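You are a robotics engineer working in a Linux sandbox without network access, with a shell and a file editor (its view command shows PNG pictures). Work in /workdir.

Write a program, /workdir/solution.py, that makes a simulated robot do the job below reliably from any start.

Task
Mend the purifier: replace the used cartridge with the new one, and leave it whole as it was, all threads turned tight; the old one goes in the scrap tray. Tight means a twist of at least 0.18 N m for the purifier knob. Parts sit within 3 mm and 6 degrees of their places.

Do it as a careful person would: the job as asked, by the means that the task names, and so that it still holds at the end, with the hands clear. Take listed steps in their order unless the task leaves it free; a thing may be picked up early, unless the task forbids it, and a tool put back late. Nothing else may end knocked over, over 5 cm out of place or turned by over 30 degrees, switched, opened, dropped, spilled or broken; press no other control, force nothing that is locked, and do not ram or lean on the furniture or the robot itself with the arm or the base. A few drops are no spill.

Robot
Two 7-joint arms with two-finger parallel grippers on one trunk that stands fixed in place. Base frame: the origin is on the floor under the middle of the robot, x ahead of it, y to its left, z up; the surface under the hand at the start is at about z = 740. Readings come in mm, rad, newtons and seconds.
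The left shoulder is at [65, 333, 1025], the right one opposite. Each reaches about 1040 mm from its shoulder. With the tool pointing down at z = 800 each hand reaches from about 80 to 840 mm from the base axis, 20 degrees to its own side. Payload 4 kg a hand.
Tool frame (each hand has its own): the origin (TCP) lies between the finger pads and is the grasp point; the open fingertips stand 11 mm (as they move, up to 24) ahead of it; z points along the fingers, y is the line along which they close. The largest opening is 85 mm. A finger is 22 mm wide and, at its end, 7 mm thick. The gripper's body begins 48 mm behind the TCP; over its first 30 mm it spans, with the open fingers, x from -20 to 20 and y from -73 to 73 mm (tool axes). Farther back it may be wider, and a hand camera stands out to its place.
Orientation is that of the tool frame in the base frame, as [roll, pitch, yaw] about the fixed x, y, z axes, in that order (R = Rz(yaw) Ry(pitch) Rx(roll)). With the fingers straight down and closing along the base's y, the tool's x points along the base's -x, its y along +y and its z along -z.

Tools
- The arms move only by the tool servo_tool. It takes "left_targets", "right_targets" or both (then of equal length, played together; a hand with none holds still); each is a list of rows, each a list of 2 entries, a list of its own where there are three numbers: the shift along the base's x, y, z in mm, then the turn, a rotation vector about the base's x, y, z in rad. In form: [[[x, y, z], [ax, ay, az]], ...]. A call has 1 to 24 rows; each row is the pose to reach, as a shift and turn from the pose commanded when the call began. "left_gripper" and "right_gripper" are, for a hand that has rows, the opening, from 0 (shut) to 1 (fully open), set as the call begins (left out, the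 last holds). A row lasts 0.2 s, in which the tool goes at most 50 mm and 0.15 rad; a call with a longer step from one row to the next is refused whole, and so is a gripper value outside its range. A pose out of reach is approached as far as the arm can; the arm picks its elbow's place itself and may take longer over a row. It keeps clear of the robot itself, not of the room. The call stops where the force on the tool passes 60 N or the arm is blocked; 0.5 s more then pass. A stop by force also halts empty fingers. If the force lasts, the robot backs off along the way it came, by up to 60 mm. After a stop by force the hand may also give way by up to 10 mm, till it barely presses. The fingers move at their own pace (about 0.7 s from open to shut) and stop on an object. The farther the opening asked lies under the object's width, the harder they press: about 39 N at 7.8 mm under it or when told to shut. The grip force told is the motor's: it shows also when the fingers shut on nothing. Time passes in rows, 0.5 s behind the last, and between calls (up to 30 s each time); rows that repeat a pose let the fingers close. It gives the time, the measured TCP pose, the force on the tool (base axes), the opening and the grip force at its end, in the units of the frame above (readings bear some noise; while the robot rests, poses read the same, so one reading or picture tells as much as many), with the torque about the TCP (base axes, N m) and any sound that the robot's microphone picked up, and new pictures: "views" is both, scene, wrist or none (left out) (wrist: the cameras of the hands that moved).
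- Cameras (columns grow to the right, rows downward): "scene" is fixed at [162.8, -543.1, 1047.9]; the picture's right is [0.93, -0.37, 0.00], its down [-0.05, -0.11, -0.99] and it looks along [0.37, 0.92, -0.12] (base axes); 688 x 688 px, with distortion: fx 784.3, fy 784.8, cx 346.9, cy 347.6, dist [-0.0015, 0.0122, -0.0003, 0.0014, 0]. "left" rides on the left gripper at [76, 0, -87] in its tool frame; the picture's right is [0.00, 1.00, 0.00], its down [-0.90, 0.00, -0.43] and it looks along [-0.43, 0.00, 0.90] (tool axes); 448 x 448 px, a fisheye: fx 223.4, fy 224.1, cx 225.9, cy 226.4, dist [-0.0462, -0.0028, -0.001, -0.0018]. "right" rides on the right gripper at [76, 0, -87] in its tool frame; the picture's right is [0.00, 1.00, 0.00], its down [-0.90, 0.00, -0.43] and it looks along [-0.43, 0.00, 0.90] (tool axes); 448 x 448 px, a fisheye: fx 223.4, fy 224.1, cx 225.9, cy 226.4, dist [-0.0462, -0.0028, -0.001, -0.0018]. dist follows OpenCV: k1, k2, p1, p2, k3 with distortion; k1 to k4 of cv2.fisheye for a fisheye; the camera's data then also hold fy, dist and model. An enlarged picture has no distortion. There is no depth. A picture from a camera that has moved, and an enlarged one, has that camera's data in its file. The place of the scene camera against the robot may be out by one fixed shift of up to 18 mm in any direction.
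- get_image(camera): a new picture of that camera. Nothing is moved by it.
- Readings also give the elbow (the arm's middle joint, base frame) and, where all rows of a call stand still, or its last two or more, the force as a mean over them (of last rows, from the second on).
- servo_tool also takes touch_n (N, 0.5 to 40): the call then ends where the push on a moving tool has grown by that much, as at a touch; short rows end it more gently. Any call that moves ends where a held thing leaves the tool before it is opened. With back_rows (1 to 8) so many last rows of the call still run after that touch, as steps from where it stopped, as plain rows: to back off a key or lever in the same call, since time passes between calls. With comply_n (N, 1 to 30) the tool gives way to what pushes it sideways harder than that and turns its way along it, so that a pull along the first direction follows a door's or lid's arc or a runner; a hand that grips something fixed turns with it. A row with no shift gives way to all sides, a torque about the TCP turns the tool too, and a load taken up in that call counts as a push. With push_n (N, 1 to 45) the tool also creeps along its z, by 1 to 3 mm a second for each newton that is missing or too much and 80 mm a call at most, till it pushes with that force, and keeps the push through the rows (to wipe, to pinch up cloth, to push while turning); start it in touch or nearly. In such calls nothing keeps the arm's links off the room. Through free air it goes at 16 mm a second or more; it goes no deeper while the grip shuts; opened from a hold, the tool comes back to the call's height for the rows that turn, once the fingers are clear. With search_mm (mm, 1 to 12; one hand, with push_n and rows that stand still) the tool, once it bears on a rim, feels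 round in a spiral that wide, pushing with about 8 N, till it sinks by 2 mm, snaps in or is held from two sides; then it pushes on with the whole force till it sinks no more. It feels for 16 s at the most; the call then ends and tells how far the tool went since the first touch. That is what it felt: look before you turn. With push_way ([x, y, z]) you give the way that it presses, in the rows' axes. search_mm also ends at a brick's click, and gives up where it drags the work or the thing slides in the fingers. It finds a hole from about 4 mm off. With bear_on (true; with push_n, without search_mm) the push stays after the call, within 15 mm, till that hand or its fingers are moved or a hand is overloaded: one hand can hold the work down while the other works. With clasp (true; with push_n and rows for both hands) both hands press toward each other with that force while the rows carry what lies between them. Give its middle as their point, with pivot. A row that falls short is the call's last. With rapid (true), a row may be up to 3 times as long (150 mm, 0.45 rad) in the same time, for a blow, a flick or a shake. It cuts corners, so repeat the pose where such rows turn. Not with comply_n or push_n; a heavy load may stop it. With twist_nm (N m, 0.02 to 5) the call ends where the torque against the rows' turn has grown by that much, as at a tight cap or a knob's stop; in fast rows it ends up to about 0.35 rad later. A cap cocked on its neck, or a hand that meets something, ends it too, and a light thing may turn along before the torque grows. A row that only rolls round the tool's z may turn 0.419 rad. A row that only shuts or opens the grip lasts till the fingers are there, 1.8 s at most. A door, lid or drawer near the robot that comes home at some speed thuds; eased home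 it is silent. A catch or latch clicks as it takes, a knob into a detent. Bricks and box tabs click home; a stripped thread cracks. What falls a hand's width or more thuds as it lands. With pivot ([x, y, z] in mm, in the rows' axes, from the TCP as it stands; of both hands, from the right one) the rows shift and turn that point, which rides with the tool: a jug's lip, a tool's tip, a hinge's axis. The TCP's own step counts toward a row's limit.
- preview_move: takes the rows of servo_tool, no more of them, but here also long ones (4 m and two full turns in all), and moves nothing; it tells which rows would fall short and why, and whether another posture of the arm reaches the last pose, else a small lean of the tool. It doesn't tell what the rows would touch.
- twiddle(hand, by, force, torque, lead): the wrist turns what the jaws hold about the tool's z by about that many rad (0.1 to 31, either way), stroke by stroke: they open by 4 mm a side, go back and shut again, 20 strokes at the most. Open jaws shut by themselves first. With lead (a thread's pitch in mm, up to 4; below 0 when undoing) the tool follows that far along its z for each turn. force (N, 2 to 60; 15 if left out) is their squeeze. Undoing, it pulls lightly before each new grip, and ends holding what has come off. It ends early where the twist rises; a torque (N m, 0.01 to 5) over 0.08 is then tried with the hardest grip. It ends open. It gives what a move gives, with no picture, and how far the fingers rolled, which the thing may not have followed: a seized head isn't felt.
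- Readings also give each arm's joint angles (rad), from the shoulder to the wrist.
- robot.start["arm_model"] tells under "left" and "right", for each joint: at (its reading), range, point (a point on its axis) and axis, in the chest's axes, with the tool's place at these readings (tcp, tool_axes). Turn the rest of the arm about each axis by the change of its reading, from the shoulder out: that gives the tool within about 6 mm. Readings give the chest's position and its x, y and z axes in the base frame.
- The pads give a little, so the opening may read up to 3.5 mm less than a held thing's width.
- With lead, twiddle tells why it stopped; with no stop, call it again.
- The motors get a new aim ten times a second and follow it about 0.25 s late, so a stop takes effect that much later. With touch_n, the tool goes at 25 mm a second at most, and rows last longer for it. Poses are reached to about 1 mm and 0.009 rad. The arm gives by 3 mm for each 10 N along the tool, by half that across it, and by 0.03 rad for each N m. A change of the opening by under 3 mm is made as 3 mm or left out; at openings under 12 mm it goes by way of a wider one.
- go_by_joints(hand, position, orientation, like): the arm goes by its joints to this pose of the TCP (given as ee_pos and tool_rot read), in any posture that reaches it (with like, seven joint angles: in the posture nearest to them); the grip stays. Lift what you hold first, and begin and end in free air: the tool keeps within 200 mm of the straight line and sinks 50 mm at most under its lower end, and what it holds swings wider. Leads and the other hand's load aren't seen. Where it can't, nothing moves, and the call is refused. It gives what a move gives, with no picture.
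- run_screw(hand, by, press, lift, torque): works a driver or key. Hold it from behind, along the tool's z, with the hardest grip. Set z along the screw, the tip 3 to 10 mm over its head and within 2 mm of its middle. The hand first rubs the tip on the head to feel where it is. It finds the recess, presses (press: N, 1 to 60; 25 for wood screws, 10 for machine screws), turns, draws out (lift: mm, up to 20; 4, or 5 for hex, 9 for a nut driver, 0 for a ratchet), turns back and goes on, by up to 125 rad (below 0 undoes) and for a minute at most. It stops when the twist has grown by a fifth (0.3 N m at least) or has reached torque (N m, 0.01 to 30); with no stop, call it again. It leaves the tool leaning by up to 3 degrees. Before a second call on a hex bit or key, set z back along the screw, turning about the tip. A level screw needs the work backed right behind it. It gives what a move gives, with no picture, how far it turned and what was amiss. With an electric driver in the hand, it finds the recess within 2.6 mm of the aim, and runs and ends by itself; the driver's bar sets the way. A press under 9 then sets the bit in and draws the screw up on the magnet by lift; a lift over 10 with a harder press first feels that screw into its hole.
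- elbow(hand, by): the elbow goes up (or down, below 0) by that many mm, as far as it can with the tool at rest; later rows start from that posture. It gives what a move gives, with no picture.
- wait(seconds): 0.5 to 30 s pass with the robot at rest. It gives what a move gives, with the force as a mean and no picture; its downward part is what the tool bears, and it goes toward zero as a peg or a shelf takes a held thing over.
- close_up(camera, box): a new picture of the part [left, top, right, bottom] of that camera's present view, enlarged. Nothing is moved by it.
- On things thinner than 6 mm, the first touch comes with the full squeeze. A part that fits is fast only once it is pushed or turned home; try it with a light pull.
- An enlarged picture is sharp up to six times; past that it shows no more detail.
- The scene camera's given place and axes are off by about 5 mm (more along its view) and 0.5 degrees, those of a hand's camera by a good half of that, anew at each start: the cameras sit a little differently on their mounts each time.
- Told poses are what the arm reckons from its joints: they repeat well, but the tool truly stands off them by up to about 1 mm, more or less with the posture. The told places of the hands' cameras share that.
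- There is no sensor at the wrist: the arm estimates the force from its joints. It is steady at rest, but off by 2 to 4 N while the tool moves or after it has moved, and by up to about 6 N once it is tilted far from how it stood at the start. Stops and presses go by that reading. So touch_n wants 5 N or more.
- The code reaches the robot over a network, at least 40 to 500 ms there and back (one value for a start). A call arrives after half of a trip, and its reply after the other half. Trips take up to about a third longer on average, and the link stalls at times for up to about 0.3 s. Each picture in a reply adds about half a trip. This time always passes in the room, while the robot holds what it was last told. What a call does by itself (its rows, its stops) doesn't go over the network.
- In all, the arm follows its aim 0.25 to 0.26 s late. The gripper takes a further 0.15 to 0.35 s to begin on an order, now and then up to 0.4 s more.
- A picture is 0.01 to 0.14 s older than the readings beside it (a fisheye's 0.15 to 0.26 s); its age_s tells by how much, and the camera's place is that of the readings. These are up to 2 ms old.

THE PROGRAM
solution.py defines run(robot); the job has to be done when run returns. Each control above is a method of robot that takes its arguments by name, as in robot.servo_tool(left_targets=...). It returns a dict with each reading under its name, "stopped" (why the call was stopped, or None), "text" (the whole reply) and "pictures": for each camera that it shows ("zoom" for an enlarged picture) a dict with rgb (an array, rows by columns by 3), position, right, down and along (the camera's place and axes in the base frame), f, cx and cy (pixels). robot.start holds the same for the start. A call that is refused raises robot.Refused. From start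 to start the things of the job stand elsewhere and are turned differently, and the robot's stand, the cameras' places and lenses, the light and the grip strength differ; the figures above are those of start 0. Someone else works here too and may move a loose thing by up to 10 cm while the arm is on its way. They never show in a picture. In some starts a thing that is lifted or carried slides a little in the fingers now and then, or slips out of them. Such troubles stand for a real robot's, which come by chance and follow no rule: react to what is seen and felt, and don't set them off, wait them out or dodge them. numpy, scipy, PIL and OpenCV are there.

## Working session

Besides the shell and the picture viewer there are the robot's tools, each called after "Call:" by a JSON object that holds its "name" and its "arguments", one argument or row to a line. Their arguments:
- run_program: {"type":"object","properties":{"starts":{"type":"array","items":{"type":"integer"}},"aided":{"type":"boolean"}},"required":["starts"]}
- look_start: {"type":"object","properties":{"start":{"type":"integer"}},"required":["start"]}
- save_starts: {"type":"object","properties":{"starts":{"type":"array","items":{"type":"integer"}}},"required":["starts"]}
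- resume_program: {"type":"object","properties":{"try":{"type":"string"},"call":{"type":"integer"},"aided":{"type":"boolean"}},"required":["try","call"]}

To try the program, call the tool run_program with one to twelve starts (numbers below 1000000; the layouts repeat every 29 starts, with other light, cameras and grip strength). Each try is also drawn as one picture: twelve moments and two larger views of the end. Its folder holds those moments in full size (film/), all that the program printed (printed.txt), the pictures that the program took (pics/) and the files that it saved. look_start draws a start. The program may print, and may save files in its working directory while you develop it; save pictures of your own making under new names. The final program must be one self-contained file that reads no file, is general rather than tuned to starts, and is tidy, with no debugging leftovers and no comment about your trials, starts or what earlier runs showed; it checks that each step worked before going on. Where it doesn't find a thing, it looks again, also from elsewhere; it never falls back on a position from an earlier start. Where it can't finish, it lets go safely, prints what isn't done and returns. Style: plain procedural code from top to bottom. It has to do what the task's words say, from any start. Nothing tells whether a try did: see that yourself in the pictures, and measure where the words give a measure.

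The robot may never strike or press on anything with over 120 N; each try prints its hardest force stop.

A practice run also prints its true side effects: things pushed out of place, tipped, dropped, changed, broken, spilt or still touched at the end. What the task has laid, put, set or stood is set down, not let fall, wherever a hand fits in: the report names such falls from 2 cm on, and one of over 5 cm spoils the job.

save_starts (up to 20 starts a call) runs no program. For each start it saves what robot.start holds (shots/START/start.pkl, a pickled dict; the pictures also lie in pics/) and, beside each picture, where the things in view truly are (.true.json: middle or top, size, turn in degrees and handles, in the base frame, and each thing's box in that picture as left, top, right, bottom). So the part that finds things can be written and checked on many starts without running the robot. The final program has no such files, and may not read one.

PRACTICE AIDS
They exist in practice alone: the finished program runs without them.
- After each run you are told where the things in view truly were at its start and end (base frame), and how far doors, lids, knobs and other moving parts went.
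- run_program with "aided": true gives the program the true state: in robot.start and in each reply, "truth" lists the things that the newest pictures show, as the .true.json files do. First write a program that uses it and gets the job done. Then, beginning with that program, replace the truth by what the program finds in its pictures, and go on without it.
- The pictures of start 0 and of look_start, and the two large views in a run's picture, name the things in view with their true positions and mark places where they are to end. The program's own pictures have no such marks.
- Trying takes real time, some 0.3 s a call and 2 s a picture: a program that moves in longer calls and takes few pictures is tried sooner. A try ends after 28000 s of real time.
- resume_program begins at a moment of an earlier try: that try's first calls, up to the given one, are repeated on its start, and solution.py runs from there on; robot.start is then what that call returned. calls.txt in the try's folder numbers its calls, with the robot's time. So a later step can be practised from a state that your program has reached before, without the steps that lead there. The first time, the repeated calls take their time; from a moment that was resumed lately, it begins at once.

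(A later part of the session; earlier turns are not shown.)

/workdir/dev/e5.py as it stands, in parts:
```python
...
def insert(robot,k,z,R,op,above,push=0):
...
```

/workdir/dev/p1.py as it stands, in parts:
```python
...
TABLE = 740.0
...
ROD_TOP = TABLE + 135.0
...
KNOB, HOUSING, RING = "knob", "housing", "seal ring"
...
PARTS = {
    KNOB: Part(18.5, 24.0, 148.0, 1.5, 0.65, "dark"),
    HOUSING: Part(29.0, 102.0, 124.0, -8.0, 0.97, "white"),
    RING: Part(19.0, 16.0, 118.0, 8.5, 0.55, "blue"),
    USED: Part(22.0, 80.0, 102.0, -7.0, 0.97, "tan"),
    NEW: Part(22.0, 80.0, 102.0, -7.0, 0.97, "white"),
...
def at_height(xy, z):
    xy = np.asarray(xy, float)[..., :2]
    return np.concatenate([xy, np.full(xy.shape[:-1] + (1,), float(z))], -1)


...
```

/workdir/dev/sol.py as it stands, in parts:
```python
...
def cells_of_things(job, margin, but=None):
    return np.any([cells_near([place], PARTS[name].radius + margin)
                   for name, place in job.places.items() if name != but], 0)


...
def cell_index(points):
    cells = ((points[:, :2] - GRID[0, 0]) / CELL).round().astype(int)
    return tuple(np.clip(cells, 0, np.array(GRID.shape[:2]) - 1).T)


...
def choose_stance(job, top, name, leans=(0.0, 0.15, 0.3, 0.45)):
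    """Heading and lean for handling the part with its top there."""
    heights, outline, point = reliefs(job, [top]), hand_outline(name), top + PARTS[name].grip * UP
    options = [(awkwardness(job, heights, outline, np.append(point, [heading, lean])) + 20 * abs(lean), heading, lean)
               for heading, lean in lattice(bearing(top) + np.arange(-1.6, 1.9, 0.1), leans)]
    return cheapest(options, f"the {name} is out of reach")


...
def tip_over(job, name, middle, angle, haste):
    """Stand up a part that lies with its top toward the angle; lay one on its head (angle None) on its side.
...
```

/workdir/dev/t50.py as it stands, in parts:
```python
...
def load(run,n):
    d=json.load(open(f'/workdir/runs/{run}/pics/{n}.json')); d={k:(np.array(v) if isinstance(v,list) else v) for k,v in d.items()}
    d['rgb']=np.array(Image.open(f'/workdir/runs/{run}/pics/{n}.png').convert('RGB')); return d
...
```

```bash
cd /workdir; sed -n 420,813p dev/p2.py
```

```text
def unscrew_knob(job):
    """Turn the knob off its thread and lift it."""
    pose = reach_round(job, KNOB, [bearing(job.places[FOOT]) - 1.2, 0.0])
    for turns in range(2, 14, 2):
        job.reading = job.robot.twiddle(hand="left", by=-4 * np.pi, force=20, lead=-PITCH)
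        if holds(job, KNOB):
            note_held(job, KNOB)
            return rise(job)
        if job.reading["stopped"]:
            break
        go(job, np.append(pose[:3] + min(turns * PITCH, THREAD) * UP, [hand_pose(job)[3], 0.0]))
    raise Setback("the knob didn't come off")


def seat_for(job, name, goal):
    """Where the held part's top is to end, looked at afresh, and the heading to bring it there."""
    part = PARTS[name]
    if goal is not None:
        top = at_height(job.places[goal], TABLE + (part.seat if goal == FOOT else part.height + TRAY_FLOOR))
        stance = choose_stance(job, top, name, [job.lean])
        return at_height(locate(job, goal, stance), top[2]), stance[0]
    pose = parking_pose(job, name, [(0.0, TABLE + part.height + part.grip, job.lean)])
    bare = on_circles([("table", radius, 0.9) for radius in np.arange(5, part.radius + 12, 8)], TABLE)
    if match(look_down(job, pose[:3], pose[3:]), bare, pose[None]) < 0.9:
        raise Setback(f"the spot for the {name} is taken")
    return at_height(pose, TABLE + part.height), pose[3]


def put_down(job, name, goal):
    """Lower the held part onto the rod (goal FOOT), into the tray or (goal None) onto the table."""
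    part = PARTS[name]
    top, heading = seat_for(job, name, goal)
    on_thread = name == KNOB and goal == FOOT
    if on_thread:
        top = top + THREAD * UP

    def pose_at(z):
        return np.append(at_height(top, z) - tool_axes(heading, job.lean) @ job.hold, [heading, job.lean])

    go(job, with_height(pose_at(top[2]), travel_height(name)))
    job.hold, job.lean = see_between_fingers(job, name, job.lean)
    go(job, with_height(pose_at(top[2]), travel_height(name)))
    if goal == FOOT:
        for _ in range(2):
            go(job, pose_at(ROD_TOP + 6 + part.height), step=10.0)
    if feel_down(job, pose_at(top[2] + 4)) > 3 and goal == FOOT:
        job.reading = job.robot.servo_tool(left_targets=[[[0, 0, 0], [0, 0, 0]]] * 3, push_n=8, search_mm=4,
                                           push_way=[0, 0, -1])
        top = at_height(tool_frame(job)[0] + tool_frame(job)[1] @ job.hold, top[2])
        feel_down(job, pose_at(top[2] + 4))
    miss = feel_down(job, pose_at(top[2] - 9), step=1.5) - 9
    if not -8 < miss < (3 if goal == FOOT else 7):
        raise Setback(f"the {name} didn't come to rest where it should ({miss:.0f} mm off)")
    job.held = None
    job.done.add((name, goal))
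    if goal == FOOT:
        job.built.append(name)
    else:
        job.places[name] = top
    if not on_thread:
        set_fingers(job, 2 * part.radius + 20)
        rise(job)


def run_knob_down(job):
    """Turn the knob down its thread till it meets the housing."""
    if not holds(job, KNOB) or abs(job.lean) > 0.04:
        set_fingers(job, 60.0)
        rise(job)
        reach_round(job, KNOB, [bearing(job.places[FOOT]), 0.0])
    seat = place_of(job, KNOB) + PARTS[KNOB].grip * UP
    for turns in range(2, 10, 2):
        job.reading = job.robot.twiddle(hand="left", by=4 * np.pi, force=20, torque=0.08, lead=PITCH)
        if job.reading["stopped"]:
            break
        go(job, np.append(seat + max(THREAD - turns * PITCH, 0) * UP, [hand_pose(job)[3], 0.0]))
    go(job, np.append(seat, [bearing(seat) + 0.4, 0.0]), left_gripper=60 / 85)
    if see_between_fingers(job, KNOB, 0.0)[0][2] < PARTS[KNOB].grip - THREAD / 2:
        job.done.remove((KNOB, FOOT))
        raise Setback("the knob stopped short of its seat")


def turn_a_little(job, **options):
    """Turn the hand clockwise by a small step. Returns the twist that it then feels."""
    rows = [[[0, 0, 0], [0, 0, -0.017 * i]] for i in (1, 2, 3)]
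    job.reading = job.robot.servo_tool(left_targets=rows, **options)
    return job.reading["left_torque"][2]


def tighten_knob(job):
    """Turn the knob on by small steps till its twist is well over tight.

    The hand bears on it meanwhile, or the foot would spin on the table. The twist is felt only
    roughly, so means are compared with those of the same steps with open fingers.
    """
    idle, twists = np.mean([turn_a_little(job) for _ in range(6)]), []
    set_fingers(job, 0.0)
    if not holds(job, KNOB):
        raise Setback("the fingers didn't shut on the knob")
    push = 0.33 * job.reading["left_gripper_force"]
    while len(twists) < 18 and (len(twists) < 9 or np.mean(twists[-4:]) < 2 * TIGHT):
        twists.append(turn_a_little(job, push_n=push) - idle)
    set_fingers(job, 60.0)
    rise(job)
    if np.mean(twists[-4:]) < TIGHT:
        raise Setback("the knob doesn't feel tight")


def look_at(job, name):
    return locate(job, name, choose_stance(job, place_of(job, name), name))


def in_tray(job, point):
    return np.linalg.norm((point - locate(job, TRAY, hand_pose(job)[3:]))[:2]) < IN_TRAY


def bring(job, name, goal):
    """Take the part to its goal, unless it was put there already, and see that it stands there."""
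    if goal == TRAY and job.fell_in_tray:
        return
    if (name, goal) not in job.done:
        if name == KNOB and name in job.built:
            unscrew_knob(job)
        elif job.held != name:
            pick_up(job, name)
        put_down(job, name, goal)
    if (name, goal) == (KNOB, FOOT):
        run_knob_down(job)
        tighten_knob(job)
    top = look_at(job, name)
    if goal == TRAY and not in_tray(job, top):
        job.done.remove((name, goal))
        raise Setback(f"the {name} isn't in the {TRAY}")


def get_ready(job):
    """Move the right hand aside and bring the left one over the table."""
    aside = np.array([380.0, -300.0, 1120.0])
    shift = aside - job.reading["right_ee_pos"]
    count = int(np.linalg.norm(shift) / 40) + 1
    job.reading = job.robot.servo_tool(right_targets=[[(shift * (i + 1) / count).tolist(), [0, 0, 0]]
                                                      for i in range(count)])
    if np.linalg.norm(aside - job.reading["right_ee_pos"]) > 30:
        raise Stuck("the right hand doesn't get out of the way")
    job.reading = job.robot.go_by_joints(hand="left", position=[460, 280, 1080], orientation=[np.pi, 0, 0],
                                         like=[0.15, 0.2, 0.0, 1.5, 0.0, 1.45, 0.15])


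def find_things(job):
    """Search the table for the purifier, the new cartridge and the tray."""
    job.places = {name: BEFORE_ARM + PARTS[name].height * UP for name in (FOOT, NEW, TRAY)}
    survey(job, job.places, near=350.0)
    if job.lost:
        raise Setback(f"the {job.lost[0]} doesn't show")
    calibrate(job)
    job.ground = job.free | cells_of_things(job, 15)


# ---------------------------------------------------------------- when a step goes wrong

def release(job):
    """Lower what the hand holds till it bears on something, open the fingers and take them clear."""
    name = job.held
    if name and holds(job, name):
        feel_down(job, with_height(hand_pose(job), TABLE + 18), step=3.0)
    job.held = None
    set_fingers(job, 2 * PARTS[name].radius + 20 if name else 85.0)
    rise(job)


def stands(job, name, on_rod):
    """Whether the part stands upright on the rod, or else on the table where it was last seen."""
    if on_rod and name not in job.built:
        job.built.append(name)
    try:
        look_at(job, name)
    except Setback:
        if on_rod:
            job.built.remove(name)
            job.done.discard((name, FOOT))
        return False
    if on_rod:
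        job.places.pop(name, None)
    return True


def see_lying(job, name, pictures):
    """The middle of a part that lies on its side, and the way in which its top points."""
    part = PARTS[name]
    cells = ndimage.binary_erosion(job.ground, iterations=2) & ~cells_of_things(job, 0.6 * part.radius, but=TRAY)
    untried = cells.copy()
    for reach in (200, 300, np.inf, np.inf):
        guess, _, score = find_lying(pictures, name, untried & cells_near([job.fell_from], reach))
        if score < 0.5:
            continue
        untried &= ~cells_near([guess], 30)
        job.free |= job.ground & cells_near([guess], part.height / 2 + part.radius)
        try:
            stance = choose_stance(job, at_height(guess, ROD_TOP), name)
        except Setback:
            continue
        middle, angle, score = find_lying(look_down(job, guess, stance), name, cells_near([guess], 30))
        if score > 0.65 and cells[cell_index(middle[None])]:
            break
    else:
        raise Setback(f"the {name} doesn't show anywhere within reach")
    ends = np.array([angle, angle + np.pi])
    if name in (HOUSING, KNOB):
        return middle, top_end(enlarge(job, middle, part.height / 2 + 24), name, middle, ends)
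    return middle, ends[np.argmax([(middle - job.fell_from) @ way(end) for end in ends])]


def swing_to(job, pose):
    """Go over the pose at the height of travel, with the hand upright on the way."""
    for waypoint in (straightened(job, hand_pose(job)), straightened(job, pose), pose):
        go(job, with_height(waypoint, travel_height(job.held)))


def shift_part(job, name, start, end, side):
    """Take the part with the hand in the pose start and set it down with the hand in the pose end.

    side: 1 if the part's top, when it lies, points along the hand's heading, else -1.
    """
    set_fingers(job, 2 * PARTS[name].radius + 18)
    swing_to(job, start)
    if feel_down(job, start) > 4:
        raise Setback(f"the fingers met something over the {name}")
    set_fingers(job, 0.0)
    if not holds(job, name):
        raise Setback(f"the fingers didn't shut on the {name}")
    job.held = name
    for pose in (end, start):
        try:
            rise(job)
            swing_to(job, pose)
            break
        except Setback:
            job.setbacks.append(pose)
    pose = hand_pose(job)
    job.fell_from = pose[:3] - 80 * side * way(pose[3])
    job.places[name] = at_height(pose, TABLE + PARTS[name].height)
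    release(job)


def roll_aside(job, name, middle, angle):
    """Roll a lying part toward more room and easier reach, under the tips of the shut fingers."""
    room = np.minimum(CELL * ndimage.distance_transform_edt(job.free & ~cells_of_things(job, 0)), 30)

    def appeal(side):
        path = middle + np.outer([35, 50, 65], way(side))
        return room[cell_index(path)].mean() - 0.1 * np.linalg.norm(path[1] - BEFORE_ARM)

    toward = max(angle + np.pi * np.array([-0.5, 0.5]), key=appeal)
    heights, outline, options = reliefs(job), hand_outline(None), []
    for turn, lean, behind in lattice(np.arange(8) * np.pi / 4, [0.0, -0.3, 0.3, -0.55, 0.55], [0.6, 0.25]):
        heading = nearest_turn(toward + turn, bearing(middle))
        lowest_edge = tool_axes(heading, lean) @ [-11 * np.sign(lean), 0, 23]
        point = middle + PARTS[name].radius * (0.5 * UP - behind * way(toward))
        pose = np.append(point - lowest_edge, [heading, lean])
        options.append((awkwardness(job, heights, outline, pose) + 20 * abs(lean) - 50 * behind, pose))
    pose, = cheapest(options, f"the {name} lies out of reach")
    set_fingers(job, 0.0)
    swing_to(job, pose)
    feel_down(job, with_height(pose, pose[2] + 20))
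    feel_down(job, pose, step=1.5, force=5.0)
    move(job, hand_pose(job) + np.append(40 * way(toward), [0, 0]), step=4.0)
    rise(job)


def tip_over(job, name, middle, angle, haste):
    """Stand up a part that lies with its top toward the angle; lay one on its head (angle None) on its side.

    The hand takes it leaning one way and sets it down leaning the other. Where it has too little
    room for that (haste: how little will do), the part is only moved to a better place.
    """
    part = PARTS[name]
    if angle is None:       # low, high: the TCP over the table, before and after; ahead: its offset from the middle
        angles, low, high, ahead, tip = np.arange(0, 6.2, 0.3), part.height + 3, part.radius + 8, 8.0, 0.9 * TIP
    else:
        angles, low, high = [angle], part.radius + 8, max(part.height - 15, 26.0)
        ahead, tip = max(part.height / 2 - 15, 6.0), part.tip * TIP
    plain = lattice(np.linspace(-0.7, 0.7, 5) * (part.height / 2 - 5), [0.0, -0.25, 0.25, -0.5, 0.5])
    heights, outline, options = reliefs(job), hand_outline(name), []
    for toward, side in lattice(angles, [1, -1]):
        leans = tip[::int(side)]
        heading = nearest_turn(toward + (side < 0) * np.pi, bearing(middle))
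        for shift, lean in [(ahead, leans[0]), *plain]:
            pose = np.append(at_height(middle + shift * way(toward), TABLE + low), [heading, lean])
            cost = awkwardness(job, heights, outline, pose)
            if cost < 2 * CRAMPED:
                cost = 2 * cost - haste if lean == leans[0] else cost + 5 * abs(lean) + 0.02 * abs(shift)
                options.append((cost, pose, shift, side, leans))
    if angle is not None and not options:
        return roll_aside(job, name, middle, angle)
    start, shift, side, leans = cheapest(options, f"the {name} lies out of reach")
    if start[4] == leans[0]:
        end = parking_pose(job, name, [(0.0, TABLE + high, leans[1])])
    else:
        grips = [(side * shift, TABLE + low, start[4]), (side * ahead, TABLE + low, leans[0])]
        end = parking_pose(job, name, grips, part.height / 2)
    shift_part(job, name, start, end, side)


def recover(job, name):
    """Get the hand clear, look over the table again, and see that the part is held or stands upright."""
    if job.held and not holds(job, job.held):
        job.fell_from = tool_frame(job)[0]
        job.held = None
    if not job.held:
        set_fingers(job, 85.0)
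    for haste in (15, 30, 45, 60, 75):
        if not job.held and name not in job.built:
            job.places.setdefault(name, at_height(job.fell_from, TABLE + PARTS[name].height))
        pictures = survey(job, [name])
        if job.held:
            return
        if name in job.places and name not in job.lost and stands(job, name, False):
            middle, angle = job.places[name], None
            if name != KNOB or not shows_hole(enlarge(job, middle, 30), middle):
                return
            job.free |= job.ground & cells_near([job.places.pop(name)], 35)
        else:
            job.places.pop(name, None)
            if stands(job, name, True):
                return
            middle, angle = see_lying(job, name, pictures)
            if name == USED and in_tray(job, middle):
                job.fell_in_tray = True
                return
        tip_over(job, name, middle, angle, haste)
    raise Setback(f"the {name} won't stand up")


def persist(job, step, *arguments):
    """Do the step; after a setback, recover the part that it handles and try it again."""
    for attempt in range(6):
        try:
            if attempt and arguments:
                recover(job, arguments[0])
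            return step(job, *arguments)
        except (Setback, job.robot.Refused) as setback:
            reason = str(setback)
            job.setbacks.append(hand_pose(job))
            print("Setback:", reason)
    raise Stuck(reason)


def let_go(job):
    """Stand what the hand holds on the table, or else on what lies under it, and take the hand clear."""
    with suppress(Setback, Stuck, job.robot.Refused):
        if job.held:
            rise(job)
            put_down(job, job.held, None)
    with suppress(Setback, job.robot.Refused):
        release(job)


# ---------------------------------------------------------------- the job

def new_job(robot):
    """What the program knows: at first only how the purifier is built and the hand's camera."""
    job = SimpleNamespace(
        robot=robot, reading=robot.start,
        lens=None, mount=np.zeros(6),               # the camera in the tool frame, and the error of its place
        surveys=0, front=0.0, wall=np.inf,
        free=None, ground=True,                     # the map's cells that are bare table, and those that ever were
        places={}, lost=[], spout=0.0,              # what stands on the table, and what the last survey missed
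        built=[USED, RING, HOUSING, KNOB],          # the parts on the rod, from the foot up
        held=None, hold=None, lean=0.0,             # the part in the hand, and how it sits there
        done=set(), setbacks=[], fell_from=np.zeros(3), fell_in_tray=False)
    position, axes = tool_frame(job)
    lens = robot.start["pictures"]["left"]
    job.lens = dict(lens, position=(lens["position"] - position) @ axes,
                    **{axis: lens[axis] @ axes for axis in ("right", "down", "along")})
    return job


def run(robot):
    job = new_job(robot)
    steps = [(KNOB, None), (HOUSING, None), (RING, None), (USED, TRAY),
             (NEW, FOOT), (RING, FOOT), (HOUSING, FOOT), (KNOB, FOOT), (USED, TRAY)]
    try:
        persist(job, get_ready)
        persist(job, find_things)
        while steps:
            persist(job, bring, *steps[0])
            steps.pop(0)
        print("Done: the new cartridge is in, the knob is tight and the used cartridge is in the tray.")
    except Stuck as reason:
        let_go(job)
        left = dict.fromkeys(f"{name} to the {goal or 'table'}" for name, goal in steps)
        print(f"Stopped, as {reason}. Not done:", ", ".join(left))
```

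```bash
cd /workdir; ls runs/059_start1038; cat runs/059_start1038/printed.txt; grep -n -E "LYING|raised|SURVEY|Setback" runs/059_start1038/log.txt | head -60; cat dev/hooks.py; cat dev/mk.py
```

```text
calls.txt
film
film.png
fish.pkl
jobs.pkl
log.txt
pics
printed.txt
rec.pkl
solution.py
Setback: the knob slipped out of the fingers
Setback: the knob doesn't show anywhere within reach
Setback: the knob doesn't show anywhere within reach
Setback: the knob doesn't show anywhere within reach
Setback: the knob doesn't show anywhere within reach
Setback: the knob doesn't show anywhere within reach
Stopped, as the knob doesn't show anywhere within reach. Not done: knob to the table, housing to the table, seal ring to the table, used cartridge to the scrap tray, new cartridge to the foot, seal ring to the foot, housing to the foot, knob to the foot
no arm contact
11: 11   21.2 SURVEY {'foot': array([391.12, 152.14, 762.  ]), 'new cartridge': array([533.94, 332.34, 820.  ]), 'scrap tray': array([521.84, 445.95, 770.  ])} front 312.0 wall 541.0 spout 310 true {'foot': (array([380., 131., 875.]), 0, -141.0), 'new cartridge': (array([530., 332., 820.]), 0, -96.0), 'scrap tray': (array([516., 445., 770.]), 0, -79.0)}
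52: 47  295.4 go raised Setback the knob slipped out of the fingers
53: 47  295.4 bring raised Setback the knob slipped out of the fingers
54: 47  295.4 bring raised Setback the knob slipped out of the fingers
64: 57  307.4 SURVEY {'foot': array([384.75, 150.56, 762.  ]), 'new cartridge': array([533.94, 332.34, 820.  ]), 'scrap tray': array([521.84, 445.95, 770.  ]), 'knob': array([331.48, 478.88, 764.  ])} front 312.0 wall 541.0 spout 312 true {'foot': (array([380., 131., 875.]), 0, -141.0), 'new cartridge': (array([530., 332., 820.]), 0, -96.0), 'scrap tray': None, 'knob': (array([325., 482., 779.]), 90, 128.0)}
65: 57  307.4 choose_stance raised Setback the knob is out of reach
69: 59  310.5 locate raised Setback the knob doesn't show where it was
70: 59  310.5 LYING knob [330.29 483.42 758.5 ] 27 0.86 {'name': 'purifier knob', 'centre': [325.0, 482.0, 758.0], 'size': [37.0, 37.0, 24.0], 'yaw': 128.0, 'tilt': 90, 'foot_top_z': [738.0, 779.0]}
71: 59  310.5 choose_stance raised Setback the knob is out of reach
72: 59  310.5 LYING knob [543.25 362.83 758.5 ] -31 0.62 {'name': 'purifier knob', 'centre': [325.0, 482.0, 758.0], 'size': [37.0, 37.0, 24.0], 'yaw': 128.0, 'tilt': 90, 'foot_top_z': [738.0, 779.0]}
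75: 61  315.1 LYING knob [531.39 348.21 758.5 ] -15 0.97 {'name': 'purifier knob', 'centre': [325.0, 482.0, 758.0], 'size': [37.0, 37.0, 24.0], 'yaw': 128.0, 'tilt': 90, 'foot_top_z': [738.0, 779.0]}
76: 61  315.1 LYING knob [ 508.17 -146.55  758.5 ] -18 0.97 {'name': 'purifier knob', 'centre': [325.0, 482.0, 758.0], 'size': [37.0, 37.0, 24.0], 'yaw': 128.0, 'tilt': 90, 'foot_top_z': [738.0, 779.0]}
79: 63  320.9 LYING knob [ 508.07 -161.25  758.5 ] -40 0.37 {'name': 'purifier knob', 'centre': [325.0, 482.0, 758.0], 'size': [37.0, 37.0, 24.0], 'yaw': 128.0, 'tilt': 90, 'foot_top_z': [738.0, 779.0]}
80: 63  320.9 LYING knob [ 579.73 -140.88  758.5 ] -43 0.61 {'name': 'purifier knob', 'centre': [325.0, 482.0, 758.0], 'size': [37.0, 37.0, 24.0], 'yaw': 128.0, 'tilt': 90, 'foot_top_z': [738.0, 779.0]}
83: 65  324.9 LYING knob [ 571.99 -169.42  758.5 ] 26 0.97 {'name': 'purifier knob', 'centre': [325.0, 482.0, 758.0], 'size': [37.0, 37.0, 24.0], 'yaw': 128.0, 'tilt': 90, 'foot_top_z': [738.0, 779.0]}
84: 65  324.9 see_lying raised Setback the knob doesn't show anywhere within reach
94: 75  338.5 SURVEY {'foot': array([384.61, 157.91, 762.  ]), 'new cartridge': array([533.94, 332.34, 820.  ]), 'scrap tray': array([521.84, 445.95, 770.  ]), 'knob': array([329.94, 483.26, 764.  ])} front 312.0 wall 541.0 spout 306 true {'foot': (array([380., 131., 875.]), 0, -141.0), 'new cartridge': (array([530., 332., 820.]), 0, -96.0), 'scrap tray': (array([516., 445., 770.]), 0, -79.0), 'knob': (array([325., 482., 779.]), 90, 128.0)}
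95: 75  338.5 choose_stance raised Setback the knob is out of reach
99: 77  342.5 locate raised Setback the knob doesn't show where it was
100: 77  342.5 LYING knob [329.96 485.64 758.5 ] 38 0.84 {'name': 'purifier knob', 'centre': [325.0, 482.0, 758.0], 'size': [37.0, 37.0, 24.0], 'yaw': 128.0, 'tilt': 90, 'foot_top_z': [738.0, 779.0]}
101: 77  342.5 choose_stance raised Setback the knob is out of reach
102: 77  342.5 LYING knob [534.46 362.99 758.5 ] -2 0.70 {'name': 'purifier knob', 'centre': [325.0, 482.0, 758.0], 'size': [37.0, 37.0, 24.0], 'yaw': 128.0, 'tilt': 90, 'foot_top_z': [738.0, 779.0]}
105: 79  347.5 LYING knob [536.64 363.77 758.5 ] 4 0.99 {'name': 'purifier knob', 'centre': [325.0, 482.0, 758.0], 'size': [37.0, 37.0, 24.0], 'yaw': 128.0, 'tilt': 90, 'foot_top_z': [738.0, 779.0]}
106: 79  347.5 LYING knob [ 505.4  -143.98  758.5 ] -14 0.98 {'name': 'purifier knob', 'centre': [325.0, 482.0, 758.0], 'size': [37.0, 37.0, 24.0], 'yaw': 128.0, 'tilt': 90, 'foot_top_z': [738.0, 779.0]}
109: 81  353.1 LYING knob [ 508.34 -161.04  758.5 ] -41 0.39 {'name': 'purifier knob', 'centre': [325.0, 482.0, 758.0], 'size': [37.0, 37.0, 24.0], 'yaw': 128.0, 'tilt': 90, 'foot_top_z': [738.0, 779.0]}
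110: 81  353.1 LYING knob [776.83 533.03 758.5 ] -76 0.96 {'name': 'purifier knob', 'centre': [325.0, 482.0, 758.0], 'size': [37.0, 37.0, 24.0], 'yaw': 128.0, 'tilt': 90, 'foot_top_z': [738.0, 779.0]}
111: 81  353.1 choose_stance raised Setback the knob is out of reach
112: 81  353.1 see_lying raised Setback the knob doesn't show anywhere within reach
122: 91  368.0 SURVEY {'foot': array([388.68, 152.73, 762.  ]), 'new cartridge': array([533.94, 332.34, 820.  ]), 'scrap tray': array([521.84, 445.95, 770.  ]), 'knob': array([328.87, 481.34, 764.  ])} front 312.0 wall 541.0 spout 310 true {'foot': (array([380., 131., 875.]), 0, -141.0), 'new cartridge': (array([530., 332., 820.]), 0, -96.0), 'scrap tray': (array([516., 445., 770.]), 0, -79.0), 'knob': (array([325., 482., 779.]), 90, 128.0)}
123: 91  368.0 choose_stance raised Setback the knob is out of reach
127: 93  371.2 locate raised Setback the knob doesn't show where it was
128: 93  371.2 LYING knob [326.89 481.6  758.5 ] 51 0.91 {'name': 'purifier knob', 'centre': [325.0, 482.0, 758.0], 'size': [37.0, 37.0, 24.0], 'yaw': 128.0, 'tilt': 90, 'foot_top_z': [738.0, 779.0]}
129: 93  371.2 choose_stance raised Setback the knob is out of reach
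130: 93  371.2 LYING knob [538.62 370.   758.5 ] -75 0.70 {'name': 'purifier knob', 'centre': [325.0, 482.0, 758.0], 'size': [37.0, 37.0, 24.0], 'yaw': 128.0, 'tilt': 90, 'foot_top_z': [738.0, 779.0]}
133: 95  375.9 LYING knob [535.86 364.84 758.5 ] -3 1.00 {'name': 'purifier knob', 'centre': [325.0, 482.0, 758.0], 'size': [37.0, 37.0, 24.0], 'yaw': 128.0, 'tilt': 90, 'foot_top_z': [738.0, 779.0]}
134: 95  375.9 LYING knob [ 510.95 -144.04  758.5 ] -26 0.97 {'name': 'purifier knob', 'centre': [325.0, 482.0, 758.0], 'size': [37.0, 37.0, 24.0], 'yaw': 128.0, 'tilt': 90, 'foot_top_z': [738.0, 779.0]}
137: 97  381.5 LYING knob [ 486.34 -165.77  758.5 ] -83 0.38 {'name': 'purifier knob', 'centre': [325.0, 482.0, 758.0], 'size': [37.0, 37.0, 24.0], 'yaw': 128.0, 'tilt': 90, 'foot_top_z': [738.0, 779.0]}
138: 97  381.5 LYING knob [ 581.6  -137.75  758.5 ] -45 0.75 {'name': 'purifier knob', 'centre': [325.0, 482.0, 758.0], 'size': [37.0, 37.0, 24.0], 'yaw': 128.0, 'tilt': 90, 'foot_top_z': [738.0, 779.0]}
141: 99  385.5 LYING knob [ 571.77 -168.3   758.5 ] 19 0.96 {'name': 'purifier knob', 'centre': [325.0, 482.0, 758.0], 'size': [37.0, 37.0, 24.0], 'yaw': 128.0, 'tilt': 90, 'foot_top_z': [738.0, 779.0]}
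142: 99  385.5 see_lying raised Setback the knob doesn't show anywhere within reach
152:109  398.9 SURVEY {'foot': array([384.85, 150.56, 762.  ]), 'new cartridge': array([533.94, 332.34, 820.  ]), 'scrap tray': array([521.84, 445.95, 770.  ]), 'knob': array([331.6 , 482.32, 764.  ])} front 312.0 wall 541.0 spout 312 true {'foot': (array([380., 131., 875.]), 0, -141.0), 'new cartridge': (array([530., 332., 820.]), 0, -96.0), 'scrap tray': None, 'knob': (array([325., 482., 779.]), 90, 128.0)}
153:109  398.9 choose_stance raised Setback the knob is out of reach
157:111  401.9 locate raised Setback the knob doesn't show where it was
158:111  401.9 LYING knob [330.73 484.03 758.5 ] 36 0.87 {'name': 'purifier knob', 'centre': [325.0, 482.0, 758.0], 'size': [37.0, 37.0, 24.0], 'yaw': 128.0, 'tilt': 90, 'foot_top_z': [738.0, 779.0]}
159:111  401.9 choose_stance raised Setback the knob is out of reach
160:111  401.9 LYING knob [544.42 361.55 758.5 ] -7 0.65 {'name': 'purifier knob', 'centre': [325.0, 482.0, 758.0], 'size': [37.0, 37.0, 24.0], 'yaw': 128.0, 'tilt': 90, 'foot_top_z': [738.0, 779.0]}
163:113  406.8 LYING knob [535.45 364.24 758.5 ] 3 0.99 {'name': 'purifier knob', 'centre': [325.0, 482.0, 758.0], 'size': [37.0, 37.0, 24.0], 'yaw': 128.0, 'tilt': 90, 'foot_top_z': [738.0, 779.0]}
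164:113  406.8 LYING knob [ 509.98 -145.55  758.5 ] -20 0.97 {'name': 'purifier knob', 'centre': [325.0, 482.0, 758.0], 'size': [37.0, 37.0, 24.0], 'yaw': 128.0, 'tilt': 90, 'foot_top_z': [738.0, 779.0]}
167:115  412.5 LYING knob [ 505.59 -158.32  758.5 ] -46 0.39 {'name': 'purifier knob', 'centre': [325.0, 482.0, 758.0], 'size': [37.0, 37.0, 24.0], 'yaw': 128.0, 'tilt': 90, 'foot_top_z': [738.0, 779.0]}
168:115  412.5 LYING knob [564.12 534.78 758.5 ] 47 0.62 {'name': 'purifier knob', 'centre': [325.0, 482.0, 758.0], 'size': [37.0, 37.0, 24.0], 'yaw': 128.0, 'tilt': 90, 'foot_top_z': [738.0, 779.0]}
169:115  412.5 choose_stance raised Setback the knob is out of reach
170:115  412.5 see_lying raised Setback the knob doesn't show anywhere within reach
180:125  427.8 SURVEY {'foot': array([386.97, 158.27, 762.  ]), 'new cartridge': array([533.94, 332.34, 820.  ]), 'scrap tray': array([521.84, 445.95, 770.  ]), 'knob': array([330.07, 482.56, 764.  ])} front 312.0 wall 541.0 spout 306 true {'foot': (array([380., 131., 875.]), 0, -141.0), 'new cartridge': (array([530., 332., 820.]), 0, -96.0), 'scrap tray': (array([516., 445., 770.]), 0, -79.0), 'knob': (array([325., 482., 779.]), 90, 128.0)}
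181:125  427.8 choose_stance raised Setback the knob is out of reach
185:127  431.8 locate raised Setback the knob doesn't show where it was
186:127  431.8 LYING knob [329.57 484.87 758.5 ] 51 0.89 {'name': 'purifier knob', 'centre': [325.0, 482.0, 758.0], 'size': [37.0, 37.0, 24.0], 'yaw': 128.0, 'tilt': 90, 'foot_top_z': [738.0, 779.0]}
187:127  431.8 choose_stance raised Setback the knob is out of reach
188:127  431.8 LYING knob [554.48 534.2  758.5 ] 81 0.70 {'name': 'purifier knob', 'centre': [325.0, 482.0, 758.0], 'size': [37.0, 37.0, 24.0], 'yaw': 128.0, 'tilt': 90, 'foot_top_z': [738.0, 779.0]}
189:127  431.8 choose_stance raised Setback the knob is out of reach
190:127  431.8 LYING knob [ 507.35 -142.41  758.5 ] -3 0.98 {'name': 'purifier knob', 'centre': [325.0, 482.0, 758.0], 'size': [37.0, 37.0, 24.0], 'yaw': 128.0, 'tilt': 90, 'foot_top_z': [738.0, 779.0]}


# ================= development hooks (not part of the final program)
import pickle as _pk, time as _tm, traceback as _tb
np.set_printoptions(precision=2, suppress=True, linewidth=220)
_LOG, _REC, _ST = [], [], dict(n=0, truth={}, clock=0)
_TN = {KNOB: 'purifier knob', HOUSING: 'purifier housing', RING: 'seal ring', USED: 'used cartridge', NEW: 'new cartridge', FOOT: 'purifier foot', TRAY: 'scrap tray'}
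def _log(*a):
    _LOG.append(f"{_ST['n']:3d} {_ST['clock']:6.1f} " + ' '.join(str(x) for x in a))
class _Robot:
    def __init__(s, r): s.r = r; s.start = r.start; s.Refused = r.Refused
    def __getattr__(s, k):
        def f(**kw):
            r = getattr(s.r, k)(**kw); _ST['n'] += 1
            T = {t['name']: t for t in r.get('truth', []) if 'centre' in t}
            if r.get('pictures'): _ST['truth'] = T
            if 'left_ee_pos' in r:
                _ST['clock'] = r['clock']; _ST['tcp'] = (r['left_ee_pos'], r['left_tool_rot'], r['left_gripper_width'])
                ex = [l[:150].split('; the commanded')[0].replace('the force on the tool changed by as much as was asked', 'TOUCH') for l in r['text'].split('\n') if l and not l.startswith(('clock', 'left_', 'right_', 'chest', 'left joints allow', 'right joints allow'))]
                o = {a: b for a, b in kw.items() if 'targets' not in a and a != 'hand'}
                _log('   ', k[:5], len(kw.get('left_targets', [])), o or '', r['left_ee_pos'], r['left_tool_rot'], 'F', r['left_force'], 'Tz', r['left_torque'][2], 'w', r['left_gripper_width'], r['left_gripper_force'], 'j', r['left_joint angles'], 'el', r['left_elbow'], ex or '')
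            return r
        return f
def _true(name):
    t = _ST['truth'].get(_TN[name])
    return None if t is None else (np.array(list(t['centre'][:2]) + [t['foot_top_z'][1]], float), t['tilt'], t['yaw'])
def _wrap(fn, show):
    g = globals()[fn]
    def w(*a, **k):
        try: r = g(*a, **k)
        except Exception as e:
            _log(fn, 'raised', type(e).__name__, e); raise
        show(r, *a, **k); return r
    globals()[fn] = w
def _fit(r, picture, name, top, axes, shifts, tilts=(0.0,), held=False):
    t = _true(name); p = top + axes @ r[0][:3]
    _log('  fit', name, 'held' if held else '', r[0], 'share %.2f' % r[1], 'at', p, 'err', None if t is None else (p - t[0], t[1]))
    _REC.append(dict(n=_ST['n'], pic=picture, tcp=_ST.get('tcp'), name=name, top=top, axes=axes, tilts=tilts, held=held, res=r, true=t))
_wrap('fit_rims', _fit)
_wrap('best_match', lambda r, pics, looks, cells: len(looks[-1][1]) != 8 and _log('  match', len(pics), looks[0][0], looks[-1][0], cells.sum(), '->', r[0], '%.2f' % r[1]))
_FISH = []
_wrap('take_picture', lambda r, job: _FISH.append(dict(n=_ST['n'], shot=r, held=job.held, built=list(job.built), places=dict(job.places), tint=None, truth=dict(_ST['truth']), tcp=_ST['tcp'])))
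_wrap('locate', lambda r, job, name, st: _log('LOCATE', name, r, 'true', _true(name)))
_wrap('solve_mount', lambda r, *a: _log('MOUNT', r[0][:3], r[0][3:] * 1000, r[1], 'miss %.2f' % r[2]))
_wrap('choose_stance', lambda r, job, top, name, *a: _log('STANCE', name, top, np.array(r)))
_wrap('see_between_fingers', lambda r, job, name, lean: _log('HOLD', name, r[0], '%.3f' % r[1]))
_wrap('survey', lambda r, job, *a, **k: _log('SURVEY', job.places, 'front', job.front, 'wall', job.wall, 'spout %.0f' % np.degrees(job.spout), 'true', {n: _true(n) for n in job.places}))
_wrap('bring', lambda r, job, name, goal: _log('BROUGHT', name, goal, {n: _true(n) for n in (name, FOOT)}))
_wrap("go", lambda *a, **k: None)
def _tk(r, job):
    job.robot.get_image(camera='left'); k = _true(KNOB); f = _true(FOOT)
    if k and f: _log('TIGHT rel', (k[2] - f[2] + 180) % 360 - 180, k, f)
_wrap('tighten_knob', _tk)
_wrap('find_lying', lambda r, pics, name, cells: _log('LYING', name, r[0], '%.0f %.2f' % (np.degrees(r[1]), r[2]), _ST['truth'].get(_TN[name])))
_wrap('see_lying', lambda r, job, name, pics: _log('TOP toward %.0f' % np.degrees(r[1])))
_wrap('parking_pose', lambda r, job, name, *a: _log('PARK', name, r))
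_wrap('shift_part', lambda r, job, name, a, b, c: _log('SHIFTED', name, a, b))
_wrap('run_knob_down', lambda r, job: _tk(r, job))
_run = run
def run(robot):
    try: _run(_Robot(robot))
    except Exception: print(_tb.format_exc()[-900:]); _log(_tb.format_exc())
    print([l[-160:] for l in _LOG if 'leant' in l][:2] or 'no arm contact')
    open('log.txt', 'w').write('\n'.join(_LOG) + '\n'); _pk.dump(_REC, open('rec.pkl', 'wb')); _pk.dump(_FISH, open('fish.pkl', 'wb'))
_JOBS = {}
def _snap(r, job, *a, **k):
    _JOBS[_ST['n']] = _pk.dumps({k: v for k, v in vars(job).items() if k not in ('robot', 'reading', 'lens', 'free')})
_wrap('bring', _snap); _wrap('find_things', _snap); _wrap('note_held', _snap)
_STEPS = [(KNOB, None), (HOUSING, None), (RING, None), (USED, TRAY), (NEW, FOOT), (RING, FOOT), (HOUSING, FOOT), (KNOB, FOOT), (USED, TRAY)]
def _restore(robot, state):
    robot.start = dict(robot.start, pictures=robot.get_image(camera='left')['pictures'])
    job = new_job(robot); job.reading = robot.wait(seconds=0.5); vars(job).update(state)
    return job
_run1 = run
def run(robot):
    _run1(robot); _pk.dump(_JOBS, open('jobs.pkl', 'wb'))
import sys,pickle,base64,zlib
run,key,step,fail=sys.argv[1],int(sys.argv[2]),int(sys.argv[3]),sys.argv[4]=='f'
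b=base64.b64encode(zlib.compress(pickle.load(open(f'/workdir/runs/{run}/jobs.pkl','rb'))[key])).decode()
n=int(sys.argv[5]) if len(sys.argv)>5 else 1
open('/workdir/dev/xr.py','w').write(f'''
def _run(robot):
    import base64, zlib
    job = _restore(robot, _pk.loads(zlib.decompress(base64.b64decode("{b}"))))
    job.free = job.ground & ~cells_of_things(job, 0)
    first = [{int(fail)}]
    def step(job, *a):
        if first and first.pop(): raise Setback('test')
        bring(job, *a)
    for a in _STEPS[{step}:{step+n}]: persist(job, step, *a)
''')
```

View /workdir/runs/059_start1038/film.png

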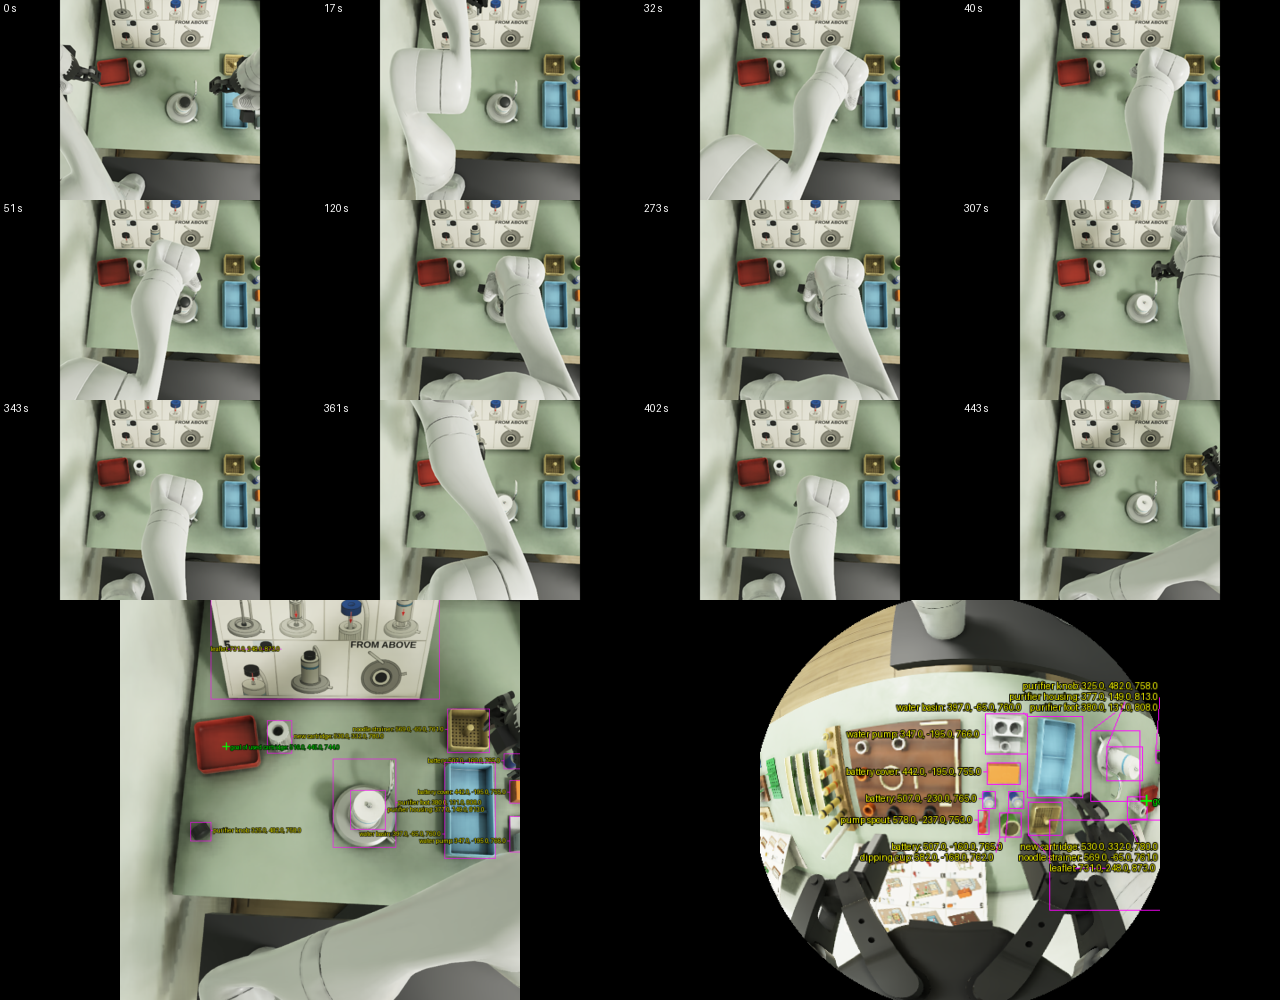

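```bash
cd /workdir; sed -n 44,75p runs/059_start1038/log.txt | cut -c1-330
```

```text
 40  273.3     twidd 0 {'by': -12.566370614359172, 'force': 20, 'lead': -1.25} [377.0, 148.4, 896.7] [3.142, 0.005, 1.393] F [0.9, 0.5, -1.3] Tz 0.04 w 54.1 0.0 j [1.183, 0.428, 0.902, 2.023, -0.438, 0.892, -1.435] el [134.9, 167.9, 1405.9] ['fingers rolled: -12.566', 'strokes: 6']
 41  274.5     servo 2  [377.5, 148.9, 896.8] [3.142, 0.005, 1.393] F [-1.2, 1.1, -1.5] Tz 0.04 w 54.1 0.1 j [1.18, 0.428, 0.902, 2.021, -0.438, 0.894, -1.433] el [134.9, 167.9, 1405.9] 
 42  283.3     twidd 0 {'by': -12.566370614359172, 'force': 20, 'lead': -1.25} [376.6, 148.4, 901.9] [-3.142, -0.002, -2.796] F [-1.7, -0.6, -0.8] Tz 0.0 w 35.5 31.8 j [1.461, 0.85, 1.609, 2.019, -0.89, 1.309, -3.009] el [107.0, 12.9, 1297.8] ['fingers rolled: -2.094', 'strokes: 2', 'stopped: it has come off its thread and is st
 43  284.7     servo 3  [376.6, 148.9, 925.4] [-3.142, -0.002, -2.796] F [0.6, 0.0, -0.6] Tz -0.03 w 35.5 31.7 j [1.478, 0.873, 1.707, 1.983, -0.876, 1.41, -2.993] el [101.9, 6.0, 1291.0] 
 43  284.7 PARK knob [384.   292.   765.5   -0.13  -0.  ]
 44  290.4     servo 24  [329.1, 255.2, 924.8] [3.14, -0.002, 0.972] F [-0.4, -0.9, -2.5] Tz 0.16 w 35.5 30.7 j [1.328, 0.178, 1.22, 2.22, -0.218, 0.869, -0.944] el [89.1, 253.9, 1438.0] 
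 45  293.4     servo 11  [309.0, 301.5, 925.2] [-3.138, -0.004, -0.131] F [0.0, -3.5, 0.3] Tz 0.11 w 35.5 31.8 j [1.127, 0.026, 1.058, 2.292, -0.026, 0.834, 0.079] el [75.0, 319.0, 1445.0] 
 47  295.4     servo 3  [383.8, 292.8, 925.1] [3.14, 0.005, -0.131] F [-1.3, -0.2, -0.1] Tz 0.15 w 0.0 25.8 j [0.913, 0.288, 0.998, 2.086, -0.305, 0.925, 0.386] el [142.9, 236.0, 1426.9] ['heard: thud', 'stopped in row 3 (left hand): the held thing left the tool']
 47  295.4 go raised Setback the knob slipped out of the fingers
 47  295.4 bring raised Setback the knob slipped out of the fingers
 47  295.4 bring raised Setback the knob slipped out of the fingers
 48  297.4     servo 1 {'left_gripper': 1.0} [383.7, 292.8, 925.1] [3.14, 0.004, -0.131] F [-1.4, -0.2, -0.1] Tz 0.16 w 84.8 0.2 j [0.913, 0.288, 0.998, 2.087, -0.305, 0.923, 0.386] el [143.1, 236.8, 1427.1] 
 49  298.7     servo 2  [383.7, 292.8, 925.1] [3.14, 0.004, -0.131] F [-1.4, -0.2, -0.1] Tz 0.17 w 84.8 0.0 j [0.913, 0.288, 0.998, 2.087, -0.305, 0.923, 0.386] el [143.1, 236.8, 1427.1] 
 50  300.4     servo 5  [415.1, 249.8, 1059.9] [-3.14, -0.002, 0.002] F [-1.0, -0.2, -1.1] Tz -0.06 w 84.8 0.0 j [1.1, 0.195, 1.07, 1.691, -0.173, 1.358, -0.002] el [107.0, 255.9, 1436.1] 
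 52  302.6     servo 5  [575.6, 249.8, 1059.8] [-3.14, 0.0, 0.0] F [-1.4, 0.2, 0.1] Tz 0.05 w 84.8 0.1 j [0.628, 0.623, 0.953, 1.145, -0.492, 1.599, 0.209] el [267.0, 190.0, 1364.1] 
 54  305.1     servo 6  [574.1, 80.1, 1059.9] [3.14, -0.002, 0.0] F [-1.4, 3.0, -3.1] Tz -0.03 w 84.8 0.1 j [0.808, 0.744, 0.916, 0.901, -0.574, 1.703, -0.131] el [265.0, 126.9, 1331.0] 
 56  307.4     servo 5  [415.3, 80.5, 1059.8] [-3.141, 0.0, 0.0] F [-1.3, -0.3, 2.4] Tz 0.04 w 84.8 0.1 j [1.292, 0.407, 1.025, 1.478, -0.347, 1.45, -0.262] el [114.9, 168.1, 1409.0] 
 57  307.4   match 4 not table white 4794 -> [384.75 150.56] 1.03
 57  307.4   match 4 dark ground 4954 -> [503.75 357.88] 0.11
 57  307.4   match 4 dark ground 28489 -> [331.48 478.88] 1.03
 57  307.4 SURVEY {'foot': array([384.75, 150.56, 762.  ]), 'new cartridge': array([533.94, 332.34, 820.  ]), 'scrap tray': array([521.84, 445.95, 770.  ]), 'knob': array([331.48, 478.88, 764.  ])} front 312.0 wall 541.0 spout 312 true {'foot': (array([380., 131., 875.]), 0, -141.0), 'new cartridge': (array([530., 332., 820.]), 
 57  307.4 choose_stance raised Setback the knob is out of reach
 57  307.4 STANCE knob [384.75 150.56 888.  ] [-0.52  0.  ]
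 58  310.5     servo 6  [318.1, 187.7, 925.3] [3.142, -0.002, -0.522] F [1.0, 0.3, -0.2] Tz 0.21 w 84.8 0.1 j [1.325, 0.18, 0.955, 2.175, -0.192, 0.871, 0.269] el [87.0, 253.9, 1438.0] 
 59  310.5   match 1 not table not dark 561 -> [360.01 135.79] 0.03
 59  310.5 locate raised Setback the knob doesn't show where it was
 59  310.5 LYING knob [330.29 483.42 758.5 ] 27 0.86 {'name': 'purifier knob', 'centre': [325.0, 482.0, 758.0], 'size': [37.0, 37.0, 24.0], 'yaw': 128.0, 'tilt': 90, 'foot_top_z': [738.0, 779.0]}
 59  310.5 choose_stance raised Setback the knob is out of reach
 59  310.5 LYING knob [543.25 362.83 758.5 ] -31 0.62 {'name': 'purifier knob', 'centre': [325.0, 482.0, 758.0], 'size': [37.0, 37.0, 24.0], 'yaw': 128.0, 'tilt': 90, 'foot_top_z': [738.0, 779.0]}
 59  310.5 STANCE knob [543.25 362.83 875.  ] [0.06 0.  ]
 60  315.1     servo 7  [468.5, 359.1, 925.5] [3.14, 0.005, 0.065] F [-1.6, -1.7, -0.3] Tz 0.14 w 84.8 0.0 j [0.627, 0.522, 1.026, 1.834, -0.503, 1.082, 0.525] el [239.0, 211.2, 1387.0] 
 61  315.1 LYING knob [531.39 348.21 758.5 ] -15 0.97 {'name': 'purifier knob', 'centre': [325.0, 482.0, 758.0], 'size': [37.0, 37.0, 24.0], 'yaw': 128.0, 'tilt': 90, 'foot_top_z': [738.0, 779.0]}
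```

```bash
cd /workdir; cat > dev/t60.py <<'EOF'
import sys,pickle,numpy as np,time
sys.path.insert(0,'dev')
import sol as S
from sol import *
from multiprocessing import Pool
np.set_printoptions(precision=2,suppress=True,linewidth=200)
J=pickle.load(open('runs/059_start1038/jobs.pkl','rb'))
def mk():
    st=pickle.loads(J[max(J)]); job=SimpleNamespace(**st); job.held=None; job.setbacks=[]
    job.free=job.ground&~cells_of_things(job,0); return job
class Got(Exception): pass
def sp(job,name,start,end,side): raise Got('T' if abs(start[4])>0.51 or start[4] in (S.TIP*PARTS[name].tip) else 'm')
def sf(job,w): raise Got('r')
S.shift_part=sp; S.set_fingers=sf
def one(a):
    name,x,y=a; job=mk(); p=np.array([x,y,TABLE+PARTS[name].radius])
    if not job.free[cell_index(p[None])][0]: return '  .   '
    try: choose_stance(job,at_height(p,ROD_TOP),name); s='v'
    except Setback: s='-'
    for ang in (0.0,0.8,1.57,2.4):
        try: tip_over(job,name,p,ang,15)
        except Got as g: s+=str(g)
        except Setback as e: s+='X' if 'reach' in str(e) else 'P'
    return s+' '
if __name__=='__main__':
    job=mk(); print(job.places,job.front,job.wall)
    ys=[520,500,482,460,430,380,300,220,60,20]; xs=[680,620,560,480,420,370,330,300]
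    for name in sys.argv[1:] or [KNOB]:
        with Pool(8) as P: R=P.map(one,[(name,x,y) for x in xs for y in ys])
        print(name); print('    ',' '.join('%-6d'%y for y in ys))
        for i,x in enumerate(xs): print(x,'',' '.join(R[i*len(ys):(i+1)*len(ys)]))
EOF
cat dev/p1.py dev/p2.py > dev/sol.py; nproc; time python3 dev/t60.py
```

```text
2
{'foot': array([377.47, 148.95, 762.  ]), 'new cartridge': array([533.94, 332.34, 820.  ]), 'scrap tray': array([521.84, 445.95, 770.  ])} 312.0 541.0
knob
     520    500    482    460    430    380    300    220    60     20    
680  -XXXX    .      .      .      .      .      .      .      .      .   
620  -XXXX  -rrrr  -rrrr  vrrrr  vmrrr  vmrrr  vmrrr  vmrrr  vmmrr  vmmmT 
560    .      .      .      .      .      .    vrrmm  vmmmm  vmmTm  vrmTm 
480  -XXXX    .      .      .      .      .    vmmmm  vTmmm  vmmmm  vrmmr 
420  -XXXX  -XrXX  -rrrm  vrrrm  vmmrr  vmmmm  vmmmm  vmmmr  vmmmr  vrmmr 
370  -XXXX  -XXXX  -XXXX  vrrrm  vmmmm  vmmmm  vmmmm  vrmmm  vmmmm  vrrmm 
330  -XXXX  -XXXX  -XXXX  vrrrm  vmmmm  vTmmm  vTmmm  vmmmr  vmmmm  vrmmm 
300    .      .      .      .      .      .      .      .      .      .   
real	2m30.465s
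user	4m54.659s
sys	0m0.776s
```

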